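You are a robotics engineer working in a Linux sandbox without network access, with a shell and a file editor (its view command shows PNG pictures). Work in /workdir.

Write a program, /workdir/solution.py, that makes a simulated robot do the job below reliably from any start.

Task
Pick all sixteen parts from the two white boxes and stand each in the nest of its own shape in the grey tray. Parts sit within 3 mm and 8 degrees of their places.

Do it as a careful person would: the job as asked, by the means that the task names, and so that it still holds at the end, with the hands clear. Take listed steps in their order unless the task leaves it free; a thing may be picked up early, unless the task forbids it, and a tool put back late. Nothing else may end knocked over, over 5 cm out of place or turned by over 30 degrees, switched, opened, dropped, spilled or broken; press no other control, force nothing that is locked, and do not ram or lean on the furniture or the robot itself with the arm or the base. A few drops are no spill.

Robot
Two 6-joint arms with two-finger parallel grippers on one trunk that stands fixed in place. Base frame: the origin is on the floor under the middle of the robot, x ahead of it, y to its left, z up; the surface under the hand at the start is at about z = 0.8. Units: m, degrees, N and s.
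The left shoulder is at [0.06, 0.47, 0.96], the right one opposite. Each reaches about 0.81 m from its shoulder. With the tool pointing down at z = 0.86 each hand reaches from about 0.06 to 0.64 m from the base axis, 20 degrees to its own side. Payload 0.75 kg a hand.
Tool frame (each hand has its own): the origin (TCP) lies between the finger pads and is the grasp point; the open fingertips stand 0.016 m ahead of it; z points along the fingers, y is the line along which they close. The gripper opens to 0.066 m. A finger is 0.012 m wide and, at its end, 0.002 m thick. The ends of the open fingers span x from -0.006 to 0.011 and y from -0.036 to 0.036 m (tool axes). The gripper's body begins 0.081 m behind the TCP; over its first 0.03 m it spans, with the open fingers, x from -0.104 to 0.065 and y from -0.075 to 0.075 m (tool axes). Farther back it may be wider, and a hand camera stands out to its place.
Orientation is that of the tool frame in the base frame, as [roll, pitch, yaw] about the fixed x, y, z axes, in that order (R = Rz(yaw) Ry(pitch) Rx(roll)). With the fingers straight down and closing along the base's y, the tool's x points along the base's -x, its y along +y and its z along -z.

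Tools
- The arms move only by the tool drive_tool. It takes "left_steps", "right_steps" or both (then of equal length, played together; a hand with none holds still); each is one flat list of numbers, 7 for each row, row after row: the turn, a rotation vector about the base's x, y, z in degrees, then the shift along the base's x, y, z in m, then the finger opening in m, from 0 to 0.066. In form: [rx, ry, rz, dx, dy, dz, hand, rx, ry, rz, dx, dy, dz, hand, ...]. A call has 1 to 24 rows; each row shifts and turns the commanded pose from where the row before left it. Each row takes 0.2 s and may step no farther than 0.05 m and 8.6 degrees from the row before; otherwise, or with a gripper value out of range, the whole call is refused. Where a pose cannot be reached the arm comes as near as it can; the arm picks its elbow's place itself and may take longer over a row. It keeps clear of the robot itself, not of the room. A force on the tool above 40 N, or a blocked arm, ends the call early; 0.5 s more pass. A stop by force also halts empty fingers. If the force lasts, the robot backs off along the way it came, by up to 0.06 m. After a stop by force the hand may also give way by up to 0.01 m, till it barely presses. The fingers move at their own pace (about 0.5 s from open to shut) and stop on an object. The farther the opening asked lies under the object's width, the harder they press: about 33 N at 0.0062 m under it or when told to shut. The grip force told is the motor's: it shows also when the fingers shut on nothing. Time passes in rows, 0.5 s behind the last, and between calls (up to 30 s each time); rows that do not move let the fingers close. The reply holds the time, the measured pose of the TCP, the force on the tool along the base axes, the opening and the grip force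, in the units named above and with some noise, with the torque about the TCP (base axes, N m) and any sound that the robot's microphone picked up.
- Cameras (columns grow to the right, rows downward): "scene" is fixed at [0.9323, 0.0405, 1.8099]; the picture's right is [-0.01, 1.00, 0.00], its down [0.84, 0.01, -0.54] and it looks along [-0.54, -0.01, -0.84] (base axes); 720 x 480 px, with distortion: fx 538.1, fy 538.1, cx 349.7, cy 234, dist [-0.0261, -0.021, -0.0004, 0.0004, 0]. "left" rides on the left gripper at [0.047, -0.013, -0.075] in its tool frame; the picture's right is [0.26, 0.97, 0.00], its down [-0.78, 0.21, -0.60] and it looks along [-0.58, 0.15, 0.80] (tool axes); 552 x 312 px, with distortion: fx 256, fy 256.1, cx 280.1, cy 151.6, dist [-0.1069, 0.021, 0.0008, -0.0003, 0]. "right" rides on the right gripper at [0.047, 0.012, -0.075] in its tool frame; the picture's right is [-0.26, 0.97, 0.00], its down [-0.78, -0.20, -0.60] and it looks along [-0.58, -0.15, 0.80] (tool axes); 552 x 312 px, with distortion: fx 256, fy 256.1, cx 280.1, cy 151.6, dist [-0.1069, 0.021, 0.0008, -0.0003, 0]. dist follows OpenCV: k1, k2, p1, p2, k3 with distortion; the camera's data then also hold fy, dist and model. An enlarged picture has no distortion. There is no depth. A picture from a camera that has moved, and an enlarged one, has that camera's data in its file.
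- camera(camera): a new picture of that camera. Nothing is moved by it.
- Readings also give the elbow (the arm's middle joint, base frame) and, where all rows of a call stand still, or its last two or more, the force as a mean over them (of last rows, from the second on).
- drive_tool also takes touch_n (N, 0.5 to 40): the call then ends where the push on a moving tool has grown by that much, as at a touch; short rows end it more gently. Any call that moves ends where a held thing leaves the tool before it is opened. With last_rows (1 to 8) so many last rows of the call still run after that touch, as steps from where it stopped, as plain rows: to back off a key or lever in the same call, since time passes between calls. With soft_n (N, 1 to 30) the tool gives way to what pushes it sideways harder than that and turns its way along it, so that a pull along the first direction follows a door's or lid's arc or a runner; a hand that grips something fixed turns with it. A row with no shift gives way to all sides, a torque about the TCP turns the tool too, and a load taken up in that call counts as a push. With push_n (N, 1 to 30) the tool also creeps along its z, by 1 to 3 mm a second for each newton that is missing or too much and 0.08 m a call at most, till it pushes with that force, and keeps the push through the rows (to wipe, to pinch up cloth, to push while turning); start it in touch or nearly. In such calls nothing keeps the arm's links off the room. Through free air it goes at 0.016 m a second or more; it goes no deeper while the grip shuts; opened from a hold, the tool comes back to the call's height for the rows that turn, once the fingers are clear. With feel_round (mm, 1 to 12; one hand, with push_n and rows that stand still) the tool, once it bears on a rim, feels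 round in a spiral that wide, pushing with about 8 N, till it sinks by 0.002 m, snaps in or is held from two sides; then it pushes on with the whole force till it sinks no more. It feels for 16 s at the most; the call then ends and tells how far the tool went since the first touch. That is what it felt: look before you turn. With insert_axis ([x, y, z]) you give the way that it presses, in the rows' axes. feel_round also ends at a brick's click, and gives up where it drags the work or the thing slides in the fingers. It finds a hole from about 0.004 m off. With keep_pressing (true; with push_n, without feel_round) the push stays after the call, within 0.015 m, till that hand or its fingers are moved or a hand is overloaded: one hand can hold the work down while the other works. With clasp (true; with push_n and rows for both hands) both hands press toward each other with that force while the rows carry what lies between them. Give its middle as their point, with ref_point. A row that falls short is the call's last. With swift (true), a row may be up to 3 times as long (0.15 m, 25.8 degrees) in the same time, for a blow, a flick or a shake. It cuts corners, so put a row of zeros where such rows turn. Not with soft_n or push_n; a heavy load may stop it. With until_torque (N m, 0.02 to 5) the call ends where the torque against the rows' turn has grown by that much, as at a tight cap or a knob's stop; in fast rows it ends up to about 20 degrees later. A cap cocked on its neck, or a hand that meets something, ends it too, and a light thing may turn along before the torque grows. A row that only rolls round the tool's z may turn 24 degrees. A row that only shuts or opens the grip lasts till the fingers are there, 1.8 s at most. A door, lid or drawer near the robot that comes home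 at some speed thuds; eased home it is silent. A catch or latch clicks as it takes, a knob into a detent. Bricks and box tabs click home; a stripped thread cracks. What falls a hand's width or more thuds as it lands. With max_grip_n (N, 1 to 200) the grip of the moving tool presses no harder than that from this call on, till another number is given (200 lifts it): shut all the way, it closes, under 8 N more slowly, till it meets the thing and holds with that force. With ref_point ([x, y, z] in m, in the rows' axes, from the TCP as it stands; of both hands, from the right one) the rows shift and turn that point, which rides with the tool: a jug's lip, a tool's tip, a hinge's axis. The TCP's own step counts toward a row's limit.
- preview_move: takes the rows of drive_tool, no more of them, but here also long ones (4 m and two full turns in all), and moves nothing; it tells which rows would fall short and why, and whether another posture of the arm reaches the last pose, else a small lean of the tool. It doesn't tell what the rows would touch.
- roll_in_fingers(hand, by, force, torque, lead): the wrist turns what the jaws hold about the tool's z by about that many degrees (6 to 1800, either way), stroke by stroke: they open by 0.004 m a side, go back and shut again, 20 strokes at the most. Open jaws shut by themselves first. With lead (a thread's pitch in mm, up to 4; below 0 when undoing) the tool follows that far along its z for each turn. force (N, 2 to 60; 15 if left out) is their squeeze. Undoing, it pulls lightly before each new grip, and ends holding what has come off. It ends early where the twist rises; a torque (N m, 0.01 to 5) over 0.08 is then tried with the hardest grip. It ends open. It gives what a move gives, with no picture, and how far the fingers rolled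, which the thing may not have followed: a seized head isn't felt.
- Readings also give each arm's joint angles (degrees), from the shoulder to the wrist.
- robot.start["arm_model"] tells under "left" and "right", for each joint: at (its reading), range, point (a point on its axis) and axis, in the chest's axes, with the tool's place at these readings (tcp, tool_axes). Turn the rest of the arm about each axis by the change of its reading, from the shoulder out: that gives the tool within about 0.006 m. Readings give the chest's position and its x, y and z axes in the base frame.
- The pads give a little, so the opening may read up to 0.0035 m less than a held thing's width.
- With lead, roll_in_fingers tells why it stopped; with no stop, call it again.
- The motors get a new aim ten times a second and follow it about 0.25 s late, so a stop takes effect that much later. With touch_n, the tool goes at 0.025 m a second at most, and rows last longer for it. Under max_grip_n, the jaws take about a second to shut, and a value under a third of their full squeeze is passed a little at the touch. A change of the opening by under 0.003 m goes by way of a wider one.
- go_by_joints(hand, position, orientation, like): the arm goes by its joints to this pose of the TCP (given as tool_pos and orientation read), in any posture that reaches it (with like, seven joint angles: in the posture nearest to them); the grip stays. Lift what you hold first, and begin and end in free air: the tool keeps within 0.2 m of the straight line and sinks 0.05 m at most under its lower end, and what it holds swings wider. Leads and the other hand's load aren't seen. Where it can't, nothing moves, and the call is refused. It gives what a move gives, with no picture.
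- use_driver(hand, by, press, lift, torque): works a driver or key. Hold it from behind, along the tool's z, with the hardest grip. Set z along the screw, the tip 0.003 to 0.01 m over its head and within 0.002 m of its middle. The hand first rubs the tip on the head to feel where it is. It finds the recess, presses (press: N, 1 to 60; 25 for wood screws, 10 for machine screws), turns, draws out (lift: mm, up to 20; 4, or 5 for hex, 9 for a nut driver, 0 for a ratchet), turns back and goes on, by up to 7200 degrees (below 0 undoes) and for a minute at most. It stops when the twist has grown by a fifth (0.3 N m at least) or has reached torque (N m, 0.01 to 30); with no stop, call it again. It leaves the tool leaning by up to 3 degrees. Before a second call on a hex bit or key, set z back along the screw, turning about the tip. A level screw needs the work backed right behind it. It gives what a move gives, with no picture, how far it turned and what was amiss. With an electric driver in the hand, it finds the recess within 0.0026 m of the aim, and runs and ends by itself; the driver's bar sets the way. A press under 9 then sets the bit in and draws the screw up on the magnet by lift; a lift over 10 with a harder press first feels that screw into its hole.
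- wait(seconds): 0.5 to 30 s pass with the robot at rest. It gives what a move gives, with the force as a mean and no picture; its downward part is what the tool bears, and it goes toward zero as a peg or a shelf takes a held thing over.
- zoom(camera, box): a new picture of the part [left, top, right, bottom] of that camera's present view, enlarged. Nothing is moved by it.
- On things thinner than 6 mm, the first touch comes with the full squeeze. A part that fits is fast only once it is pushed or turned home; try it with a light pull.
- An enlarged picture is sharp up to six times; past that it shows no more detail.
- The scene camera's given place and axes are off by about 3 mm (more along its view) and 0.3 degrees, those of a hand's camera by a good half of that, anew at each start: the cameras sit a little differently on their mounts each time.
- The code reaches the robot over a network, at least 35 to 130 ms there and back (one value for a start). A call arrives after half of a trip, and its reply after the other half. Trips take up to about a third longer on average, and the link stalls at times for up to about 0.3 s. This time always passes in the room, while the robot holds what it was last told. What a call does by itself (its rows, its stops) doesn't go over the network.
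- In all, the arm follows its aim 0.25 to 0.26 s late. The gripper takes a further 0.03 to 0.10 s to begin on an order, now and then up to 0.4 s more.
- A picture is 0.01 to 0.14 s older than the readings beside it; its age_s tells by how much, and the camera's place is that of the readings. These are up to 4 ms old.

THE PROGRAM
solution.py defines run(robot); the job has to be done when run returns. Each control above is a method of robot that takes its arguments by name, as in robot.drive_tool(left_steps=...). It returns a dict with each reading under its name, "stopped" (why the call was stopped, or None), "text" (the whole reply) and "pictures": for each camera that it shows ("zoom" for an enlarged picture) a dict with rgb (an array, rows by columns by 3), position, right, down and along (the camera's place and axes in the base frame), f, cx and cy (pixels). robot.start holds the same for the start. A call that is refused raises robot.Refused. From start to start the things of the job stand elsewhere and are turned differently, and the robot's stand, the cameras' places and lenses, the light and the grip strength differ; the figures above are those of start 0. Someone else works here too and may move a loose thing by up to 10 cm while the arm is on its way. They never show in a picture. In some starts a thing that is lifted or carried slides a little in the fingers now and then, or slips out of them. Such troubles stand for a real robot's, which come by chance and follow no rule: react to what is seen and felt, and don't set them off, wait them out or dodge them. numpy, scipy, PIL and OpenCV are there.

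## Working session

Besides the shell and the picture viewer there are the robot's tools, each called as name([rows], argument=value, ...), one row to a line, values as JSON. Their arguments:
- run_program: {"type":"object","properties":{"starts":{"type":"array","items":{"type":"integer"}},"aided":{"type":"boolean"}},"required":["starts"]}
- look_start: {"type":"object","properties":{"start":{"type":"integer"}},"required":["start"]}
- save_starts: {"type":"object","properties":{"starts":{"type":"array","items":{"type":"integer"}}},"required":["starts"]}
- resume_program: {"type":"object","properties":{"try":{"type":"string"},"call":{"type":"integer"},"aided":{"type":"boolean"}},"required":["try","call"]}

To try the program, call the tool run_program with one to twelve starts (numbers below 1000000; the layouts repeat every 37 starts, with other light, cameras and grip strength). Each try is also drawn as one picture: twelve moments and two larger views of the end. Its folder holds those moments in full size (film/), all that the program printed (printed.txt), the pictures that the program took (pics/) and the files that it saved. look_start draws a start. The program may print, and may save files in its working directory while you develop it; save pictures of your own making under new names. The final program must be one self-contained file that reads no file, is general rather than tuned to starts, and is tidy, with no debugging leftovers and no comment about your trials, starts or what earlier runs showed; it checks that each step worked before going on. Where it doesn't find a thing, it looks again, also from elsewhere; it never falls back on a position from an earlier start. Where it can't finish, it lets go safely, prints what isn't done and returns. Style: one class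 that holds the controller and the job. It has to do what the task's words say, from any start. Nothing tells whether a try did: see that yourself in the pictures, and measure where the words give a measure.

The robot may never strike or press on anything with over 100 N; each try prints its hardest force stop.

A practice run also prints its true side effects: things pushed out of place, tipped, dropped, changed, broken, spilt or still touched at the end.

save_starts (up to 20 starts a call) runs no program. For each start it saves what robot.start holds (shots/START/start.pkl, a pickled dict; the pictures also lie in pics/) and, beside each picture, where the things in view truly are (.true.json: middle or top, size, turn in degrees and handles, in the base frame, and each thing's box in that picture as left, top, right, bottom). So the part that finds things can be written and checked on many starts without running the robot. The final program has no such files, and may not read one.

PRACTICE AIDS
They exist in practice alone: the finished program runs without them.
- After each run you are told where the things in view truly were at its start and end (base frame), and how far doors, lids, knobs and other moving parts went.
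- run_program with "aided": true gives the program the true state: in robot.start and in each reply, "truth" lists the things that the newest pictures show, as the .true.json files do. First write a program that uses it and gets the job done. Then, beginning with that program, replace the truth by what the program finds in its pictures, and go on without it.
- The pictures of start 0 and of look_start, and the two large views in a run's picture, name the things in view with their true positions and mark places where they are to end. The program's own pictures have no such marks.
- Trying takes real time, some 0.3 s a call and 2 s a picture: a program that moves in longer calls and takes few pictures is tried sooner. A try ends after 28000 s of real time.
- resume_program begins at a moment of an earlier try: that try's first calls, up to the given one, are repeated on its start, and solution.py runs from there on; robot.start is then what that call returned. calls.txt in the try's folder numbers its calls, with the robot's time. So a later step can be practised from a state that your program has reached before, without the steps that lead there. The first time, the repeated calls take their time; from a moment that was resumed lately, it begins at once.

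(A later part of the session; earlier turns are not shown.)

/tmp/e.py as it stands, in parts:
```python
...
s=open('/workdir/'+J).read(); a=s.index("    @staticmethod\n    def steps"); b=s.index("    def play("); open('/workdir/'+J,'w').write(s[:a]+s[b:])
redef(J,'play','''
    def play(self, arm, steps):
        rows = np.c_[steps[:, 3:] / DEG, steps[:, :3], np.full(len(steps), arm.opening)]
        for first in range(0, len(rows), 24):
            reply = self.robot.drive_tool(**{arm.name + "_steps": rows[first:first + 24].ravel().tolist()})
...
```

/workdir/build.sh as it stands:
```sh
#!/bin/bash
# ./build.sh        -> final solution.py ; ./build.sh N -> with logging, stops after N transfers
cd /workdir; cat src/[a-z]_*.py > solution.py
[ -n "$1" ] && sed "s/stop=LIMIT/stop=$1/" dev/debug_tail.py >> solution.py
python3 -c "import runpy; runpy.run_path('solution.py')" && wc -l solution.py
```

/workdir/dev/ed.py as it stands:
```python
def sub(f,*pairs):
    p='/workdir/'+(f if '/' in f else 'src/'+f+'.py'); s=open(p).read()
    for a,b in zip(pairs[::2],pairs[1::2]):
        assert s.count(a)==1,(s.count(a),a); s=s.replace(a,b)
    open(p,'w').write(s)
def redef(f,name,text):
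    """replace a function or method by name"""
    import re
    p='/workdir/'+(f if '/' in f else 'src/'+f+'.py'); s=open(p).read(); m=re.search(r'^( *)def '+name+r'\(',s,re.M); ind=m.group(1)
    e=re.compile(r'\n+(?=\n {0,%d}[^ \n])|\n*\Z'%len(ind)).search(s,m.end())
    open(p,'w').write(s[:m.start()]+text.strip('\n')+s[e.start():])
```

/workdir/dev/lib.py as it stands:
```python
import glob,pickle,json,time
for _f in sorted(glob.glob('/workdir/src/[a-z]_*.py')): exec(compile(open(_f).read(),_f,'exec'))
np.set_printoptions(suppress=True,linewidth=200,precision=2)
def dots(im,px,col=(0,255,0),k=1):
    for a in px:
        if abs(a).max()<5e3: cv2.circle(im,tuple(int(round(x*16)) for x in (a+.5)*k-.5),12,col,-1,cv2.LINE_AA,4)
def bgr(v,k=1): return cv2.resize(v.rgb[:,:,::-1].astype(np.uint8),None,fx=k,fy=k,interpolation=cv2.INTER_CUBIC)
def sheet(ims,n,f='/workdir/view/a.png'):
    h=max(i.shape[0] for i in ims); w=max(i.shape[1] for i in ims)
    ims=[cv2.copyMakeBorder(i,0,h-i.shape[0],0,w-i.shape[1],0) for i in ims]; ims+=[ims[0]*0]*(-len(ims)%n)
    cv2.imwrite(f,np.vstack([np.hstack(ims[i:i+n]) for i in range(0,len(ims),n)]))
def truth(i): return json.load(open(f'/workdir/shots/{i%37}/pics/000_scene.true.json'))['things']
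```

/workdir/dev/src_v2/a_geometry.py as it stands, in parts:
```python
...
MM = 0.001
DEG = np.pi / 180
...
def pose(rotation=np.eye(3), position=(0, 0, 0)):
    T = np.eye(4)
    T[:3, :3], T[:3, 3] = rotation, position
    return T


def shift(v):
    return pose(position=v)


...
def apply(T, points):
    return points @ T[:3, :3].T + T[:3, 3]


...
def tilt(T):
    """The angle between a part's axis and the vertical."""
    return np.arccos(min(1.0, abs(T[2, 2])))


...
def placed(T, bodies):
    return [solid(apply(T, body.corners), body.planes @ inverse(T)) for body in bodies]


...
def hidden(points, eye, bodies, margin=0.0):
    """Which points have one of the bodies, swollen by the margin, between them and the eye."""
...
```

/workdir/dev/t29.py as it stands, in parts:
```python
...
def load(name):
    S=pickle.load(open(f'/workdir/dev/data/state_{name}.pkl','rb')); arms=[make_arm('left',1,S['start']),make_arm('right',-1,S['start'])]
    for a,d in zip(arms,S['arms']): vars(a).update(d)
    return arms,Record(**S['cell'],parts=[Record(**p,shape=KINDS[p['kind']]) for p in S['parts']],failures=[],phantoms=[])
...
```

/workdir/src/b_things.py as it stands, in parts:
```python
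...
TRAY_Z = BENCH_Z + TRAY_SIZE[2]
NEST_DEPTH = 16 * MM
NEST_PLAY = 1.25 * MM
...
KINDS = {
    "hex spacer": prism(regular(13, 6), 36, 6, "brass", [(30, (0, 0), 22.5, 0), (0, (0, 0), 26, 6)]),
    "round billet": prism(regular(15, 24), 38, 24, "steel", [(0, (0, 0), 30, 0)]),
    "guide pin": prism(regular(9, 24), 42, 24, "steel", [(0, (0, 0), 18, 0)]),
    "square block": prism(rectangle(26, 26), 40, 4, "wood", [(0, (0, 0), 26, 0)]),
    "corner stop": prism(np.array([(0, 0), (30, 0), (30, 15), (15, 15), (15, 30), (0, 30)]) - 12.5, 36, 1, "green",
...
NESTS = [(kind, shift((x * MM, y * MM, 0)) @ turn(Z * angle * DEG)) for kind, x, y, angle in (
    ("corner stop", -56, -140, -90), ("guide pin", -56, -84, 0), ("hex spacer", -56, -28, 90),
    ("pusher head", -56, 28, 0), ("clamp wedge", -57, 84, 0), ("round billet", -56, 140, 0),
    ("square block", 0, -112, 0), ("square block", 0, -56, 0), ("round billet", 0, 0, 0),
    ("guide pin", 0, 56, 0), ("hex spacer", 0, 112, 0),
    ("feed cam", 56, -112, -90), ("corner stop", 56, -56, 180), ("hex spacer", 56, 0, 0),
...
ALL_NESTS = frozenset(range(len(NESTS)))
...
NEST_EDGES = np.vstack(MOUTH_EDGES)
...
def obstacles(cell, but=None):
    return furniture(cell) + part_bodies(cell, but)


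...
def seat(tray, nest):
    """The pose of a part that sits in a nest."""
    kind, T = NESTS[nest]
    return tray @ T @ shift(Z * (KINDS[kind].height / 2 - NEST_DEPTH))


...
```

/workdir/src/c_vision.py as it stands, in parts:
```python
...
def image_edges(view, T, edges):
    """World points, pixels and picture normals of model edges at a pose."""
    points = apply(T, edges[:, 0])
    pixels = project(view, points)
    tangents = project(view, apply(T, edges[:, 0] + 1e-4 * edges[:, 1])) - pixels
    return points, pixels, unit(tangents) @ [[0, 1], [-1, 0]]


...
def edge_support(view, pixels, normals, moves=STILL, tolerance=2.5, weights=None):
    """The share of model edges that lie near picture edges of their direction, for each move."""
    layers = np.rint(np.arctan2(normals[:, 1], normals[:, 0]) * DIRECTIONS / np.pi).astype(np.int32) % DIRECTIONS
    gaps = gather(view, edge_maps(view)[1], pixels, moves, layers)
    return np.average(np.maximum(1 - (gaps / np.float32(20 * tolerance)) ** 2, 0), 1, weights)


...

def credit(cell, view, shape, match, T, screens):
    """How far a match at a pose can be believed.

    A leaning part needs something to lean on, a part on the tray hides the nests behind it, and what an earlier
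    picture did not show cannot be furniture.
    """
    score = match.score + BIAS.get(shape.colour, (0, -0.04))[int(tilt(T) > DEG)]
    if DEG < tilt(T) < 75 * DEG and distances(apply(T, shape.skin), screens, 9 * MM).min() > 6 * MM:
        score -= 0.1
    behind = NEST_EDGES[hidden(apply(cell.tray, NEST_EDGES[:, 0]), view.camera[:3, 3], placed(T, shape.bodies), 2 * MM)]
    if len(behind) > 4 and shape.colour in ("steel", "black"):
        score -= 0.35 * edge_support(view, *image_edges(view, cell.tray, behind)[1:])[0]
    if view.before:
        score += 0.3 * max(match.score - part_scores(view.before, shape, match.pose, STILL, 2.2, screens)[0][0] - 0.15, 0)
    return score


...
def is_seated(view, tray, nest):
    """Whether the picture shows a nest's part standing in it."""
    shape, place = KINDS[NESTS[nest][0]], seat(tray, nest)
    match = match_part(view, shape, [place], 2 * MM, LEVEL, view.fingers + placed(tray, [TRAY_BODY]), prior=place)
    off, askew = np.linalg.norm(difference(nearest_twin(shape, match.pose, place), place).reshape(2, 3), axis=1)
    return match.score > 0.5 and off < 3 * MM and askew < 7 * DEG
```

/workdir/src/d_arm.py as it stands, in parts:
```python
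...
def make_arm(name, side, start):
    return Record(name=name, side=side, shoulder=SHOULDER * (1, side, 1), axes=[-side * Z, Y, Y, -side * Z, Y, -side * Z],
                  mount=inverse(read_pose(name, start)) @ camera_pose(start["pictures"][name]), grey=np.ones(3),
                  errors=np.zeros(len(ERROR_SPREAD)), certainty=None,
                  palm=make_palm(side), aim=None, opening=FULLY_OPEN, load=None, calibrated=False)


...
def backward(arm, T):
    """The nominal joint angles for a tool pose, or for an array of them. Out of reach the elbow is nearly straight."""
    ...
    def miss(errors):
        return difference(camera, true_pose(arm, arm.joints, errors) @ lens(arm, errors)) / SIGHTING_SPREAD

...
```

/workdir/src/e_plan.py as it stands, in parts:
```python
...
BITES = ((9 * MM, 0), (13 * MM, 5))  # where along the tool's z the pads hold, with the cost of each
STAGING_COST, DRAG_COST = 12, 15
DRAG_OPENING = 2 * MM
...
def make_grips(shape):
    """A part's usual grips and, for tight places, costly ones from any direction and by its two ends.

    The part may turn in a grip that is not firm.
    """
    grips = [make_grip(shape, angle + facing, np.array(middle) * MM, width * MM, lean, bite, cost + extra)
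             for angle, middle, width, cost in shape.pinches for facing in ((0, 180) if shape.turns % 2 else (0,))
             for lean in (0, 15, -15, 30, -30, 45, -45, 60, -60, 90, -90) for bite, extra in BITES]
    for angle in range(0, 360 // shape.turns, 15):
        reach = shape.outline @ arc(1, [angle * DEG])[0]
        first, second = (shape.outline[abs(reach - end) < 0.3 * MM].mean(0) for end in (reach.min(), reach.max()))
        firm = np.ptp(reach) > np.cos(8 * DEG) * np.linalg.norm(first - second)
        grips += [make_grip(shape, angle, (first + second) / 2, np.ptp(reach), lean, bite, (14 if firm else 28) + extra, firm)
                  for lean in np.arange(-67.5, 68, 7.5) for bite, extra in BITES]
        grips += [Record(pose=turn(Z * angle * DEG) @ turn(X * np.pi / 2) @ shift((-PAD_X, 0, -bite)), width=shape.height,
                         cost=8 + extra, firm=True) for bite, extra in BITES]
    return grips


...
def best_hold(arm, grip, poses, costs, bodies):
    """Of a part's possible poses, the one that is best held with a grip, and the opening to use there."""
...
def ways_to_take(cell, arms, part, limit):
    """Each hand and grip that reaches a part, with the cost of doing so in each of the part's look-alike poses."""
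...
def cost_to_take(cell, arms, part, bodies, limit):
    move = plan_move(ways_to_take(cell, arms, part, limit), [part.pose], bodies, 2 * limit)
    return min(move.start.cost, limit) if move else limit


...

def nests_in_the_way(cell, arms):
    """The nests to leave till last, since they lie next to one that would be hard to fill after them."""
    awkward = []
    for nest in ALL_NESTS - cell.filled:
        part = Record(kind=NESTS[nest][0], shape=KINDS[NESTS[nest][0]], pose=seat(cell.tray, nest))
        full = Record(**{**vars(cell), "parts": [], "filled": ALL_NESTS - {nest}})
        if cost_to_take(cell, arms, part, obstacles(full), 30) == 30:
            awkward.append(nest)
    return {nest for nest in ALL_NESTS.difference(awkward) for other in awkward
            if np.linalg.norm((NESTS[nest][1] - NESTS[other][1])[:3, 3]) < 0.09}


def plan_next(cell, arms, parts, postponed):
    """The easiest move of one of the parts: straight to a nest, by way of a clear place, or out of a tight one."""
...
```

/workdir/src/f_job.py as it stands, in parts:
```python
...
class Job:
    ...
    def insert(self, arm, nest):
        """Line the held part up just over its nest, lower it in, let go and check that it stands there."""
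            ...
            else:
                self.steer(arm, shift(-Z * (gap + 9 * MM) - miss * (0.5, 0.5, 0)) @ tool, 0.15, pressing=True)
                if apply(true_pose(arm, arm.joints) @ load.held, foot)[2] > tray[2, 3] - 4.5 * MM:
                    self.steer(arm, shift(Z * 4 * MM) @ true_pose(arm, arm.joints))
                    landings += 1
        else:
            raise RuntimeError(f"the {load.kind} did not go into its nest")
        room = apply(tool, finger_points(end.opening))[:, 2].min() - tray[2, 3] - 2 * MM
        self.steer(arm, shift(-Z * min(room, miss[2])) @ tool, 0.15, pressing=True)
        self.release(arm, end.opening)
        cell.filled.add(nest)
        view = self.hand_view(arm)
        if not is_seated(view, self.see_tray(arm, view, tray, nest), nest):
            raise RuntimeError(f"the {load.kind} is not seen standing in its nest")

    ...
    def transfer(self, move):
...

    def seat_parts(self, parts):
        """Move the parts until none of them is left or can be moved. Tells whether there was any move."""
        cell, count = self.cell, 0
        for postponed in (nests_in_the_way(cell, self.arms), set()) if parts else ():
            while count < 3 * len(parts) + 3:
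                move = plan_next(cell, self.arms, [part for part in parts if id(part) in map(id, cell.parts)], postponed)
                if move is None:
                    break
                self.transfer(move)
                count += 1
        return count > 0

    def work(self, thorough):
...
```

```bash
cd /workdir && cp -r src dev/src_v3 && python3 - <<'E'
import sys; sys.path.insert(0,'dev')
from ed import *
sub('b_things','NEST_DEPTH = 16 * MM','NEST_DEPTH = 13.3 * MM  # under the chamfer of its mouth')
sub('f_job','shift(-Z * min(room, miss[2])) @ tool','shift(-Z * min(room, miss[2] + 2.5 * MM)) @ tool')
sub('c_vision','''    behind = NEST_EDGES[hidden(apply(cell.tray, NEST_EDGES[:, 0]), view.camera[:3, 3], placed(T, shape.bodies), 2 * MM)]
    if len(behind) > 4 and shape.colour in ("steel", "black"):
        score -= 0.35 * edge_support(view, *image_edges(view, cell.tray, behind)[1:])[0]
''','''    if shape.colour in ("steel", "black"):
        score -= 0.35 * nests_showing(view, cell.tray, placed(T, shape.bodies), 2 * MM)
''','''def credit(cell,''','''def nests_showing(view, tray, bodies, margin):
    """The share of the nests' edges behind some bodies that the picture shows all the same."""
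    behind = NEST_EDGES[hidden(apply(tray, NEST_EDGES[:, 0]), view.camera[:3, 3], bodies, margin)]
    return edge_support(view, *image_edges(view, tray, behind)[1:])[0] if len(behind) > 3 else 0


def credit(cell,''','''    return match.score > 0.5 and off < 3 * MM and askew < 7 * DEG''','''    doubt = nests_showing(view, tray, placed(place, shape.bodies), -1.5 * MM)
    return match.score > 0.38 + 0.3 * doubt and off < 3.5 * MM and askew < 8 * DEG''')
E
./build.sh 45; grep -n "SURVEY\|MOVE\|FAIL\|END" runs/019_start58/log.txt | sed -E 's/ +/ /g' | cut -c1-380; grep -n "MOVE.*wedge" runs/016_start21/log.txt | cut -c1-200
```

```text
1806 solution.py
3:[17 8s c67] SURVEY tray [571.5 -43. ] filled 0 round 553,443 t0 s96; pushe 520,-393 t0 s95; clamp 499,242 t0 s93; corne 518,-286 t0 s92; clamp 687,-488 t0 s92; feed 566,-486 t0 s91; hex s 427,244 t0 s90; hex s 638,423 t0 s90; corne 436,69 t0 s89; hex s 726,-229 t0 s89; squar 491,-495 t0 s88; guide 678,303 t0 s88; feed 637,-402 t0 s86; squar 622,-556 t0 s86; round 553,243 t0 s
26:[47 102s c71] MOVE right corner stop [ 518.2 -286.1] nest 0 w 30 cost 0.21 0.42 lean [0, 0] q5 [74, -51]
28:[49 106s c71] FAIL see_part the corner stop is not where it was seen 0
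30:[65 110s c92] SURVEY tray [571.5 -43. ] filled 0 corne 570,-338 t0 s116; round 553,443 t0 s95; pushe 520,-393 t0 s94; clamp 499,242 t0 s93; clamp 687,-488 t0 s92; feed 566,-486 t0 s91; hex s 427,244 t0 s91; corne 436,69 t0 s90; hex s 638,423 t0 s89; squar 491,-495 t0 s89; feed 637,-402 t0 s87; squar 622,-556 t0 s86; hex s 727,-229 t0 s85; guide 678,303 t0 s85; round 553,243 
31:[65 110s c92] MOVE right corner stop [ 570.2 -337.7] nest 0 w 30 cost 0.11 0.42 lean [0, 0] q5 [64, -51]
52:[84 159s c93] MOVE left round billet [553.4 242.9] nest 5 w 30 cost 0.88 0.93 lean [15, 15] q5 [8, 4]
91:[115 194s c96] MOVE left clamp wedge [498.5 242.1] nest 4 w 26 cost 6.84 9.00 lean [30, 30] q5 [78, -71]
119:[138 224s c97] MOVE right pusher head [ 520. -393.3] nest 3 w 16 cost 11.03 6.19 lean [30, 30] q5 [-15, -56]
144:[159 254s c98] FAIL insert the pusher head is not seen standing in its nest 
150:[175 260s c149] SURVEY tray [571.5 -43. ] filled 4 round 553,443 t0 s97; clamp 687,-488 t0 s93; feed 566,-486 t0 s91; hex s 427,244 t0 s90; hex s 638,423 t0 s90; squar 491,-495 t0 s90; hex s 726,-229 t0 s89; corne 436,69 t0 s88; squar 622,-556 t0 s87; feed 637,-402 t0 s87; guide 678,303 t0 s85; guide 652,206 t0 s71 MISSING []
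151:[175 260s c151] MOVE left hex spacer [638.2 422.8] nest None w 22 cost 0.88 0.88 lean [15, 15] q5 [6, -11]
165:[190 315s c151] MOVE right hex spacer [447.1 0.1] nest 2 w 22 cost 1.65 3.85 lean [15, 15] q5 [-12, 20]
190:[211 345s c153] MOVE right hex spacer [ 726.4 -229. ] nest 13 w 22 cost 16.09 9.52 lean [45, 45] q5 [32, -43]
211:[229 368s c154] FAIL insert the hex spacer is not seen standing in its nest 
219:[245 374s c210] SURVEY tray [571.5 -43. ] filled 6 round 553,443 t0 s95; clamp 687,-488 t0 s93; feed 566,-486 t0 s90; hex s 427,244 t0 s90; corne 436,69 t0 s89; squar 491,-495 t0 s89; feed 637,-402 t0 s87; squar 622,-556 t0 s86; guide 678,303 t0 s86; guide 473,383 t78 s66 MISSING []
220:[245 374s c212] MOVE left guide pin [678.4 303.3] nest None w 18 cost 13.03 3.53 lean [30, 30] q5 [9, 11]
235:[261 430s c212] MOVE right guide pin [446.9 -0.2] nest 1 w 18 cost 1.69 0.88 lean [15, 15] q5 [7, -3]
257:[280 458s c214] MOVE left corner stop [435.6 69.3] nest None w 30 cost 0.00 0.72 lean [0, 0] q5 [-17, 45]
272:[296 485s c215] MOVE right corner stop [450.1 69.7] nest 12 w 42 cost 15.70 8.96 lean [30, 30] q5 [15, -11]
297:[317 516s c216] FAIL insert the corner stop is not seen standing in its nest 
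307:[333 522s c270] SURVEY tray [571.5 -43. ] filled 8 round 553,443 t0 s94; clamp 687,-488 t0 s93; feed 637,-402 t0 s91; hex s 427,244 t0 s90; feed 566,-486 t0 s90; squar 491,-495 t0 s89; squar 622,-556 t0 s86; guide 642,384 t78 s66 MISSING []
308:[333 522s c270] MOVE right square block [ 490.9 -494.8] nest 6 w 26 cost 1.00 1.42 lean [15, 15] q5 [-50, 44]
329:[351 577s c271] MOVE right square block [ 621.9 -555.6] nest 7 w 26 cost 6.32 4.16 lean [30, 30] q5 [50, 60]
363:[378 609s c274] MOVE right feed cam [ 566.4 -485.8] nest None w 34 cost 2.17 0.54 lean [0, 0] q5 [70, -73]
377:[394 638s c275] MOVE right feed cam [440.7 -69.9] nest 11 w 25 cost 6.17 7.97 lean [30, 30] q5 [36, 52]
419:[426 670s c279] MOVE left hex spacer [427.4 244.2] nest 10 w 22 cost 7.33 8.56 lean [30, 30] q5 [95, -41]
447:[449 704s c281] MOVE left round billet [553.3 443.1] nest None w 30 cost 0.88 0.88 lean [15, 15] q5 [-3, 7]
461:[464 727s c282] MOVE right round billet [443.7 0.5] nest 8 w 30 cost 6.02 10.19 lean [30, 30] q5 [11, -23]
519:[508 772s c284] FAIL insert the round billet is not seen standing in its nest 
534:[524 777s c331] SURVEY tray [571.5 -43. ] filled 13 clamp 687,-488 t0 s93; feed 637,-402 t0 s88; guide 652,206 t0 s72 MISSING []
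535:[524 777s c338] MOVE right feed cam [ 636.9 -401.7] nest None w 34 cost 9.34 1.02 lean [15, 15] q5 [-32, 57]
549:[539 832s c340] MOVE left feed cam [440.3 -70.2] nest 15 w 34 cost 27.63 7.78 lean [38, 38] q5 [64, 26]
596:[575 874s c341] FAIL insert the feed cam is not seen standing in its nest 
612:[591 880s c347] SURVEY tray [571.5 -43. ] filled 14 clamp 687,-488 t0 s93; guide 652,206 t0 s78 MISSING []
613:[591 880s c350] MOVE left guide pin [652.4 206.3] nest 9 w 18 cost 11.00 6.65 lean [30, 30] q5 [6, 9]
653:[627 923s c361] SURVEY tray [571.5 -43. ] filled 14 pushe 518,-7 t0 s109; clamp 687,-488 t0 s92 MISSING []
654:[627 923s c361] MOVE right pusher head [517.5 -7.2] nest 3 w 16 cost 8.92 6.28 lean [30, 30] q5 [-55, -55]
694:[663 961s c365] SURVEY tray [571.5 -43. ] filled 15 clamp 687,-488 t0 s93 MISSING []
710:[678 975s c376] SURVEY tray [571.5 -43. ] filled 15 clamp 687,-488 t0 s93 MISSING []
726:[693 990s c388] SURVEY tray [571.5 -43. ] filled 15 clamp 687,-488 t0 s93 MISSING []
742:[708 1005s c404] SURVEY tray [571.5 -43. ] filled 15 clamp 687,-488 t0 s93 MISSING []
758:[723 1023s c420] SURVEY tray [571.5 -43. ] filled 15 clamp 687,-488 t0 s92 MISSING []
774:[738 1040s c435] SURVEY tray [571.5 -43. ] filled 15 MISSING ['clamp wedge']
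816:[803 1128s c459] SURVEY tray [571.5 -43. ] filled 15 MISSING ['clamp wedge']
843:[855 1218s c477] END rss 788
279:[399 615s c239] MOVE left clamp wedge [500.4 236.4] nest 4 w 26 cost 1.01 7.82 lean [15, 15] q5 [53, -53]
527:[615 916s c262] MOVE right clamp wedge [ 688.1 -492.6] nest None w 26 cost 6.63 6.73 lean [30, 30] q5 [-43, 37]
541:[630 941s c263] MOVE left clamp wedge [439.8 -75.8] nest 14 w 32 cost 22.19 10.23 lean [45, 45] q5 [54, -58]
```

```bash
cd /workdir && cat dev/state.py dev/resume.py dev/t30.py dev/t15.py; ls dev/*.pkl
```

```text
"""state.py RUN CALL : replays a run and stores the job's state after that call in dev/data/state_RUN_CALL.pkl"""
import sys
src=open('/workdir/dev/replay.py').read().split('def dots')[0]; exec(src)
D.hook=lambda *a:None; D.cache=found; D.log=open('/tmp/replay.txt','w'); G['run'](R()); J=D.job
S=dict(arms=[{k:getattr(a,k) for k in('errors','certainty','grey','aim','calibrated','mount','opening')} for a in J.arms],cam=J.scene_camera,grey=J.scene.grey,cell={k:getattr(J.cell,k) for k in('tray','bench','boxes','filled')},parts=[{k:v for k,v in vars(p).items() if k!='shape'} for p in J.cell.parts],start={k:v for k,v in st.items()})
pickle.dump(S,open(f'/workdir/dev/data/state_{run}_{want[0]}.pkl','wb'))
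for p in J.cell.parts: print(p.kind,G['apply'](G['inverse'](J.cell.bench),p.pose[:3,3])*1000,'bench',J.cell.bench[:2,3],J.cell.bench[1,0])
"""resume.py RUN CALL [extra.py] : appends the stored state (and an experiment) to the debug build"""
import sys,pickle,base64
S=pickle.load(open(f'/workdir/dev/data/state_{sys.argv[1]}_{sys.argv[2]}.pkl','rb'))
st=S.pop('start'); S['start']={k:v for k,v in st.items() if k!='truth'}; S['start']['pictures']={c:{k:v for k,v in p.items() if k!='rgb'} for c,p in st['pictures'].items()}
open('/workdir/solution.py','a').write(f'''
import base64 as _b64
_S = _pk.loads(_b64.b64decode({base64.b64encode(pickle.dumps(S))!r}))
_init = Job.__init__
def _resume(s, robot):
    robot.start = _S["start"]; _init(s, robot); s.read(robot.wait(seconds=0.5))
    for a, d in zip(s.arms, _S["arms"]): vars(a).update(d)
    vars(s.cell).update(_S["cell"]); s.scene_camera = _S["cam"]; s.scene = Record(grey=_S["grey"]); s.scene_view()
    s.cell.parts = [Record(**p, shape=KINDS[p["kind"]]) for p in _S["parts"]]
Job.__init__ = _resume
'''+(open(sys.argv[3]).read() if len(sys.argv)>3 else ''))
# planner coverage with moved tray and parts
from t15 import *
for seed in range(int(sys.argv[1]),int(sys.argv[2])):
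    rng=np.random.default_rng(seed); i=seed%37; s,cell=cell_of(i); arms=[make_arm('left',1,s),make_arm('right',-1,s)]; t0=time.time(); out=[]
    e=rng.normal(0,.005,2)
    for a in arms: a.errors[12:14]=e
    others=furniture(cell)[1:]+part_bodies(cell)
    for k in range(300):
        d=np.r_[rng.uniform(-.08,.08,2),0]; T=shift(d)@cell.tray; pts=apply(T,shell(TRAY_BODY))
        if np.linalg.norm(d)>.025 and distances(pts,others,.01).min()>0 and on_bench(cell,pts).all(): cell.tray=T; break
    for p in rng.choice(cell.parts,4,replace=False):
        for k in range(100):
            P=shift(np.r_[rng.uniform(-.07,.07,2),0])@p.pose; P=shift(Z*(floor_height(cell,P[:3,3])-lowest(p.shape,P)))@P; pts=apply(P,p.shape.skin)
            if distances(pts,obstacles(cell,p),.01).min()>.005 and on_bench(cell,pts).all(): p.pose=P; break
    post=nests_in_the_way(cell,arms); n=0
    for k in range(45):
        m=plan_next(cell,arms,cell.parts,post)
        if not m and post: post=set(); continue
        if not m: break
        n+=1
        if m.drag is not None or max(m.start.cost,m.end.cost)>42: out.append(f"{'D' if m.drag is not None else ''}[{m.part.kind[:4]}>{m.nest} {m.start.cost:.0f}+{m.end.cost:.0f}]")
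        if m.nest is None: m.part.pose=m.end.pose
        else: cell.filled.add(m.nest); cell.parts=[p for p in cell.parts if p is not m.part]
    print(seed,i,(d[:2]/MM).round(),n,*out,'LEFT' if cell.parts else '',*[(p.kind,(apply(inverse(cell.bench),p.pose[:3,3])[:2]/MM).round().tolist(),free_nests(cell,p.kind)) for p in cell.parts],f'{time.time()-t0:.0f}s',flush=True)
# planner test on true layouts
from lib import *
import sys
def cell_of(i):
    tr=truth(i); t=tr[0]; T=shift(np.r_[t['centre'][:2],TRAY_Z])@turn(Z*(t['yaw']+90)*DEG)
    s=pickle.load(open(f'shots/{i}/start.pkl','rb')); v=make_view(s['pictures']['scene'],camera_pose(s['pictures']['scene']))
    B=spot_outline(v,BENCH_EDGES,shift(np.r_[T[:2,3]-[.16,.59],.8]),.12); B=shift(np.r_[np.round((B[:2,3]-[.26,-.63])/.05)*.05+[.26,-.63],.8])
    bx=[spot_outline(v,BOX_EDGES,B@shift([.15,y,0]),.015) for y in(.28,.905)]
    P=[Record(kind=t['name'],shape=KINDS[t['name']],pose=shift(t['centre'])@turn(Z*t['yaw']*DEG)@turn(Y*t['tilt']*DEG)@shift({'feed cam':(-.0045,0,0),'corner stop':(-.0025,-.0025,0)}.get(t['name'],(0,0,0)))) for t in tr if t['name'] in KINDS]
    return s,Record(tray=T,bench=B,boxes=bx,parts=P,filled=set(),failures=[],phantoms=[])
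if __name__=='__main__':
  for i in map(int,sys.argv[1:]):
    s,cell=cell_of(i); arms=[make_arm('left',1,s),make_arm('right',-1,s)]; t0=time.time(); out=[]
    for k in range(40):
        if k==0: post=nests_in_the_way(cell,arms); out.append(sorted(post))
        m=plan_next(cell,arms,cell.parts,post)
        if not m and post: post=set(); out.append('|'); continue
        if not m: break
        if m.drag is not None: m.cost=99; m.grip.cost=0; out.append(f'DRAG{(m.drag/MM).round()}')
        L=[round(tilt(e.pose@m.grip.pose)/DEG) for e in(m.start,m.end)]
        out.append(m.arm.name[0]+(f"[{m.part.kind[:4]}>{m.nest} g{m.grip.cost:.0f} {m.start.cost:.0f}+{m.end.cost:.0f} {L[0]}/{L[1]}]" if m.cost>34 else "*"*(m.nest is None)+f'{m.cost:.0f}'))
        if m.nest is None: m.part.pose=m.end.pose
        else: cell.filled.add(m.nest); cell.parts=[p for p in cell.parts if p is not m.part]
    print(i,*out,'LEFT' if cell.parts else '',*[p.kind for p in cell.parts],f'{time.time()-t0:.0f}s',flush=True)
dev/cal.pkl
dev/corners.pkl
dev/frames.pkl
dev/scenecal.pkl
```

```bash
cd /workdir && export OMP_NUM_THREADS=1 && python dev/state.py 019_start58 525 | tail -3 && cat > dev/t32.py <<'E'
from lib import *
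S=pickle.load(open('dev/data/state_019_start58_525.pkl','rb')); s=S['start']; arms=[make_arm('left',1,s),make_arm('right',-1,s)]
for a,d in zip(arms,S['arms']): vars(a).update(d); print((a.errors[:6]/DEG).round(1),(a.errors[12:15]/MM).round(1))
cell=Record(**S['cell'],failures=[],phantoms=[],parts=[Record(**p,shape=KINDS[p['kind']]) for p in S['parts']])
print([(j['range']) for j in s['arm_model']['left']['joints']] if 'joints' in s['arm_model']['left'] else s['arm_model']['left'])
for nest in (13,14,15):
  part=Record(kind=NESTS[nest][0],shape=KINDS[NESTS[nest][0]],pose=seat(cell.tray,nest))
  for name,f in (('empty',set()),('now',cell.filled-{nest}),('full',ALL_NESTS-{nest})):
    c=Record(**{**vars(cell),'parts':[],'filled':f}); B=obstacles(c); out=[]
    for w in ways_to_take(c,arms,part,np.inf):
        h=best_hold(w.arm,w.grip,w.poses,w.costs,B)
        if h.cost<np.inf and w.grip.firm: out.append((round(h.cost),w.arm.name[0],round(w.grip.width/MM),round(tilt(h.pose@w.grip.pose)/DEG),round(backward(w.arm,h.pose@w.grip.pose)[2]/DEG)))
    print(nest,name,len(out),sorted(out)[:6])
c=Record(**{**vars(cell),'filled':set()}); print(nests_in_the_way(c,arms))
E
python dev/t32.py
```

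```text
clamp wedge [276.9 141.6  18. ] bench [ 0.4 -0.6] 0.0017468277476888306
feed cam [227.1 227.9  22. ] bench [ 0.4 -0.6] 0.0017468277476888306
guide pin [243.6 835.9  25. ] bench [ 0.4 -0.6] 0.0017468277476888306
[ 0.9  0.3  0.1 -3.4 -0.1  0. ] [-1.7 -3.9 -0.4]
[-0.7 -0.  -0.3  2.8 -1.9 -0.9] [-6.6 -4.2 -0.5]
{'at': [59.77, 8.84, 0.0, 72.89, 0.02, 99.1, 59.55], 'range': [[-175.0, 175.0], [-104.0, 70.0], [0.0, 0.0], [2.0, 178.0], [-175.0, 175.0], [-105.0, 126.0], [-175.0, 175.0]], 'point': [[0.06, 0.47, -0.048], [0.06, 0.47, 0.0], [0.06, 0.47, 0.0], [0.1128, 0.3793, 0.2873], [0.2125, 0.2083, 0.316], [0.2623, 0.1228, 0.3304], [0.2615, 0.1241, 0.2257]], 'axis': [[0.0, 0.0, -1.0], [0.864, 0.5035, 0.0], [0.0, 0.0, 0.0], [0.864, 0.5035, 0.0], [-0.4982, 0.8551, -0.1437], [0.864, 0.5034, -0.0003], [0.0076, -0.0124, 0.9999]], 'slides': [False, False, False, False, False, False, False], 'tcp': [0.2609, 0.1253, 0.1307], 'tool_axes': [[-1.0, 0.0031, 0.0068], [0.0032, 0.9999, 0.0124], [-0.0068, 0.0124, -0.9999]]}
13 empty 22 [(12, 'r', 22, 45, 50), (17, 'r', 22, 45, 52), (18, 'r', 26, 45, 53), (22, 'r', 26, 45, 55), (26, 'r', 23, 45, 50), (26, 'r', 26, 45, 53)]
13 now 10 [(49, 'r', 22, 45, 52), (55, 'r', 26, 38, 44), (56, 'r', 26, 45, 55), (63, 'r', 23, 45, 52), (64, 'r', 26, 45, 55), (85, 'r', 22, 45, 50)]
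13 full 10 [(49, 'r', 22, 45, 52), (55, 'r', 26, 38, 44), (56, 'r', 26, 45, 55), (63, 'r', 23, 45, 52), (64, 'r', 26, 45, 55), (85, 'r', 22, 45, 50)]
14 empty 3 [(30, 'l', 35, 52, 45), (33, 'l', 35, 52, 47), (50, 'l', 35, 45, 35)]
14 now 0 []
14 full 0 []
15 empty 24 [(15, 'l', 34, 45, 41), (18, 'l', 34, 45, 43), (19, 'l', 34, 45, 43), (19, 'l', 34, 45, 45), (24, 'l', 34, 38, 43), (25, 'l', 34, 38, 39)]
15 now 15 [(29, 'l', 34, 38, 41), (30, 'l', 34, 38, 39), (30, 'l', 34, 38, 42), (30, 'l', 34, 38, 43), (31, 'l', 34, 38, 44), (33, 'l', 34, 38, 43)]
15 full 15 [(29, 'l', 34, 38, 41), (30, 'l', 34, 38, 39), (30, 'l', 34, 38, 42), (30, 'l', 34, 38, 43), (31, 'l', 34, 38, 44), (33, 'l', 34, 38, 43)]
{6, 7, 8, 9, 10, 11, 15}
```

```bash
cd /workdir && export OMP_NUM_THREADS=1 && python3 - <<'E'
import sys; sys.path.insert(0,'dev')
from ed import *
sub('e_plan','for lean in (0, 15, -15, 30, -30, 45, -45, 60, -60, 90, -90) for bite','for lean in np.r_[LEANS, 90, -90] for bite',
 'for lean in np.arange(-67.5, 68, 7.5) for bite','for lean in LEANS for bite',
 'STAGING_COST, DRAG_COST','LEANS = np.arange(-67.5, 68, 7.5)  # of the tool against the part\'s axis, in degrees\nSTAGING_COST, DRAG_COST')
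redef('e_plan','nests_in_the_way','''
def nests_in_the_way(cell, arms):
    """The nests to leave for later, since their parts would hinder the filling of a more awkward one."""
    def cost(nest, filled):
        part = Record(kind=NESTS[nest][0], shape=KINDS[NESTS[nest][0]], pose=seat(cell.tray, nest))
        bodies = obstacles(Record(**{**vars(cell), "parts": [], "filled": filled - {nest}}))
        easy = cost_to_take(cell, arms, part, bodies, 13)
        return easy if easy < 13 else cost_to_take(cell, arms, part, bodies, 90)

    costs = {nest: (cost(nest, ALL_NESTS), cost(nest, cell.filled)) for nest in ALL_NESTS - cell.filled}
    return {other for nest, (last, now) in costs.items() if last > max(30, now + 5)
            for other in costs if costs[other] < costs[nest] and cost(nest, cell.filled | {other}) > now + 2}
''')
redef('f_job','seat_parts','''
    def seat_parts(self, parts):
        """Move the parts until none of them is left or can be moved. Tells whether there was any move."""
        cell, arms = self.cell, self.arms
        for count in range(3 * len(parts) + 3):
            left = [part for part in parts if id(part) in map(id, cell.parts)]
            move = left and (plan_next(cell, arms, left, nests_in_the_way(cell, arms)) or plan_next(cell, arms, left, set()))
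            if not move:
                break
            self.transfer(move)
        return count > 0
''')
sub('dev/t15.py','''        if k==0: post=nests_in_the_way(cell,arms); out.append(sorted(post))
        m=plan_next(cell,arms,cell.parts,post)
        if not m and post: post=set(); out.append('|'); continue
''','''        m=cell.parts and (plan_next(cell,arms,cell.parts,nests_in_the_way(cell,arms)) or out.append('|') or plan_next(cell,arms,cell.parts,set()))
''')
sub('dev/t30.py','''    post=nests_in_the_way(cell,arms); n=0''','    n=0','''        m=plan_next(cell,arms,cell.parts,post)
        if not m and post: post=set(); continue
''','''        m=cell.parts and (plan_next(cell,arms,cell.parts,nests_in_the_way(cell,arms)) or out.append('|') or plan_next(cell,arms,cell.parts,set()))
''')
E
./build.sh 45; python dev/t32.py | tail -7; (python dev/t15.py 21 0 23 &  python dev/t15.py 11 8 9 12; wait)
```

```text
1807 solution.py
14 empty 3 [(30, 'l', 35, 52, 45), (33, 'l', 35, 52, 47), (50, 'l', 35, 45, 35)]
14 now 0 []
14 full 0 []
15 empty 26 [(15, 'l', 34, 45, 41), (18, 'l', 34, 45, 43), (18, 'l', 34, 53, 51), (19, 'l', 34, 45, 43), (19, 'l', 34, 45, 45), (22, 'l', 34, 53, 52)]
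15 now 15 [(29, 'l', 34, 38, 41), (30, 'l', 34, 38, 39), (30, 'l', 34, 38, 42), (30, 'l', 34, 38, 43), (31, 'l', 34, 38, 44), (33, 'l', 34, 38, 43)]
15 full 15 [(29, 'l', 34, 38, 41), (30, 'l', 34, 38, 39), (30, 'l', 34, 38, 42), (30, 'l', 34, 38, 43), (31, 'l', 34, 38, 44), (33, 'l', 34, 38, 43)]
{4, 5, 6, 7, 8, 9, 10, 12, 15}
11 r1 l2 r2 r3 l11 l*16 r2 l*22 r8 l*25 r2 r31 r12 l*20 r6 r32 r[feed>None g0 1+1 15/15] l32 l12 l18  38s
21 r0 r2 r7 r9 l*16 r2 l*20 r2 l22 l*29 r16 r[hex >13 g8 15+20 38/38] l[clam>None g0 2+1 0/0] l[clam>14 g16 30+13 53/52] l2 l12 l25 r[feed>None g0 5+0 0/0] l32 r[clam>None g16 23+1 15/15] l14  40s
8 r0 l0 l0 l0 r0 r0 l0 l0 l2 l3 l*12 r0 r*12 l0 r*13 l0 r*12 l0 l*15 r3  4s
0 l0 l0 r0 l0 l0 r1 l3 r8 l11 r11 r13 r18 r20 l26 r*33 l1  11s
9 l0 r0 l0 l0 l1 r2 r3 l3 l5 r*15 l0 r*14 l0 r*15 l0 l*21 r3 r*26 l0 r27  13s
12 l0 l0 l0 l0 l0 l0 r1 r3 l7 l8 r*12 l0 r*12 l0 r*15 l3 r[feed>None g4 13+10 45/45] l0 r[squa>None g20 34+2 23/23] l0  7s
23 r0 r0 l0 r1 r2 l3 l7 r8 l10 l*12 r0 l*14 r0 l*13 r1 l*24 r3 r[clam>None g36 115+14 47/52] r11 DRAG[-44. -18.   0.] r[feed>None g0 21+17 39/39] r[feed>15 g21 35+13 30/30]  28s
```

```bash
cd /workdir && export OMP_NUM_THREADS=1 && (nohup python dev/t30.py 0 74 > /tmp/t30.txt 2>&1 &) ; sleep 5
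```

```text
(no output)
```

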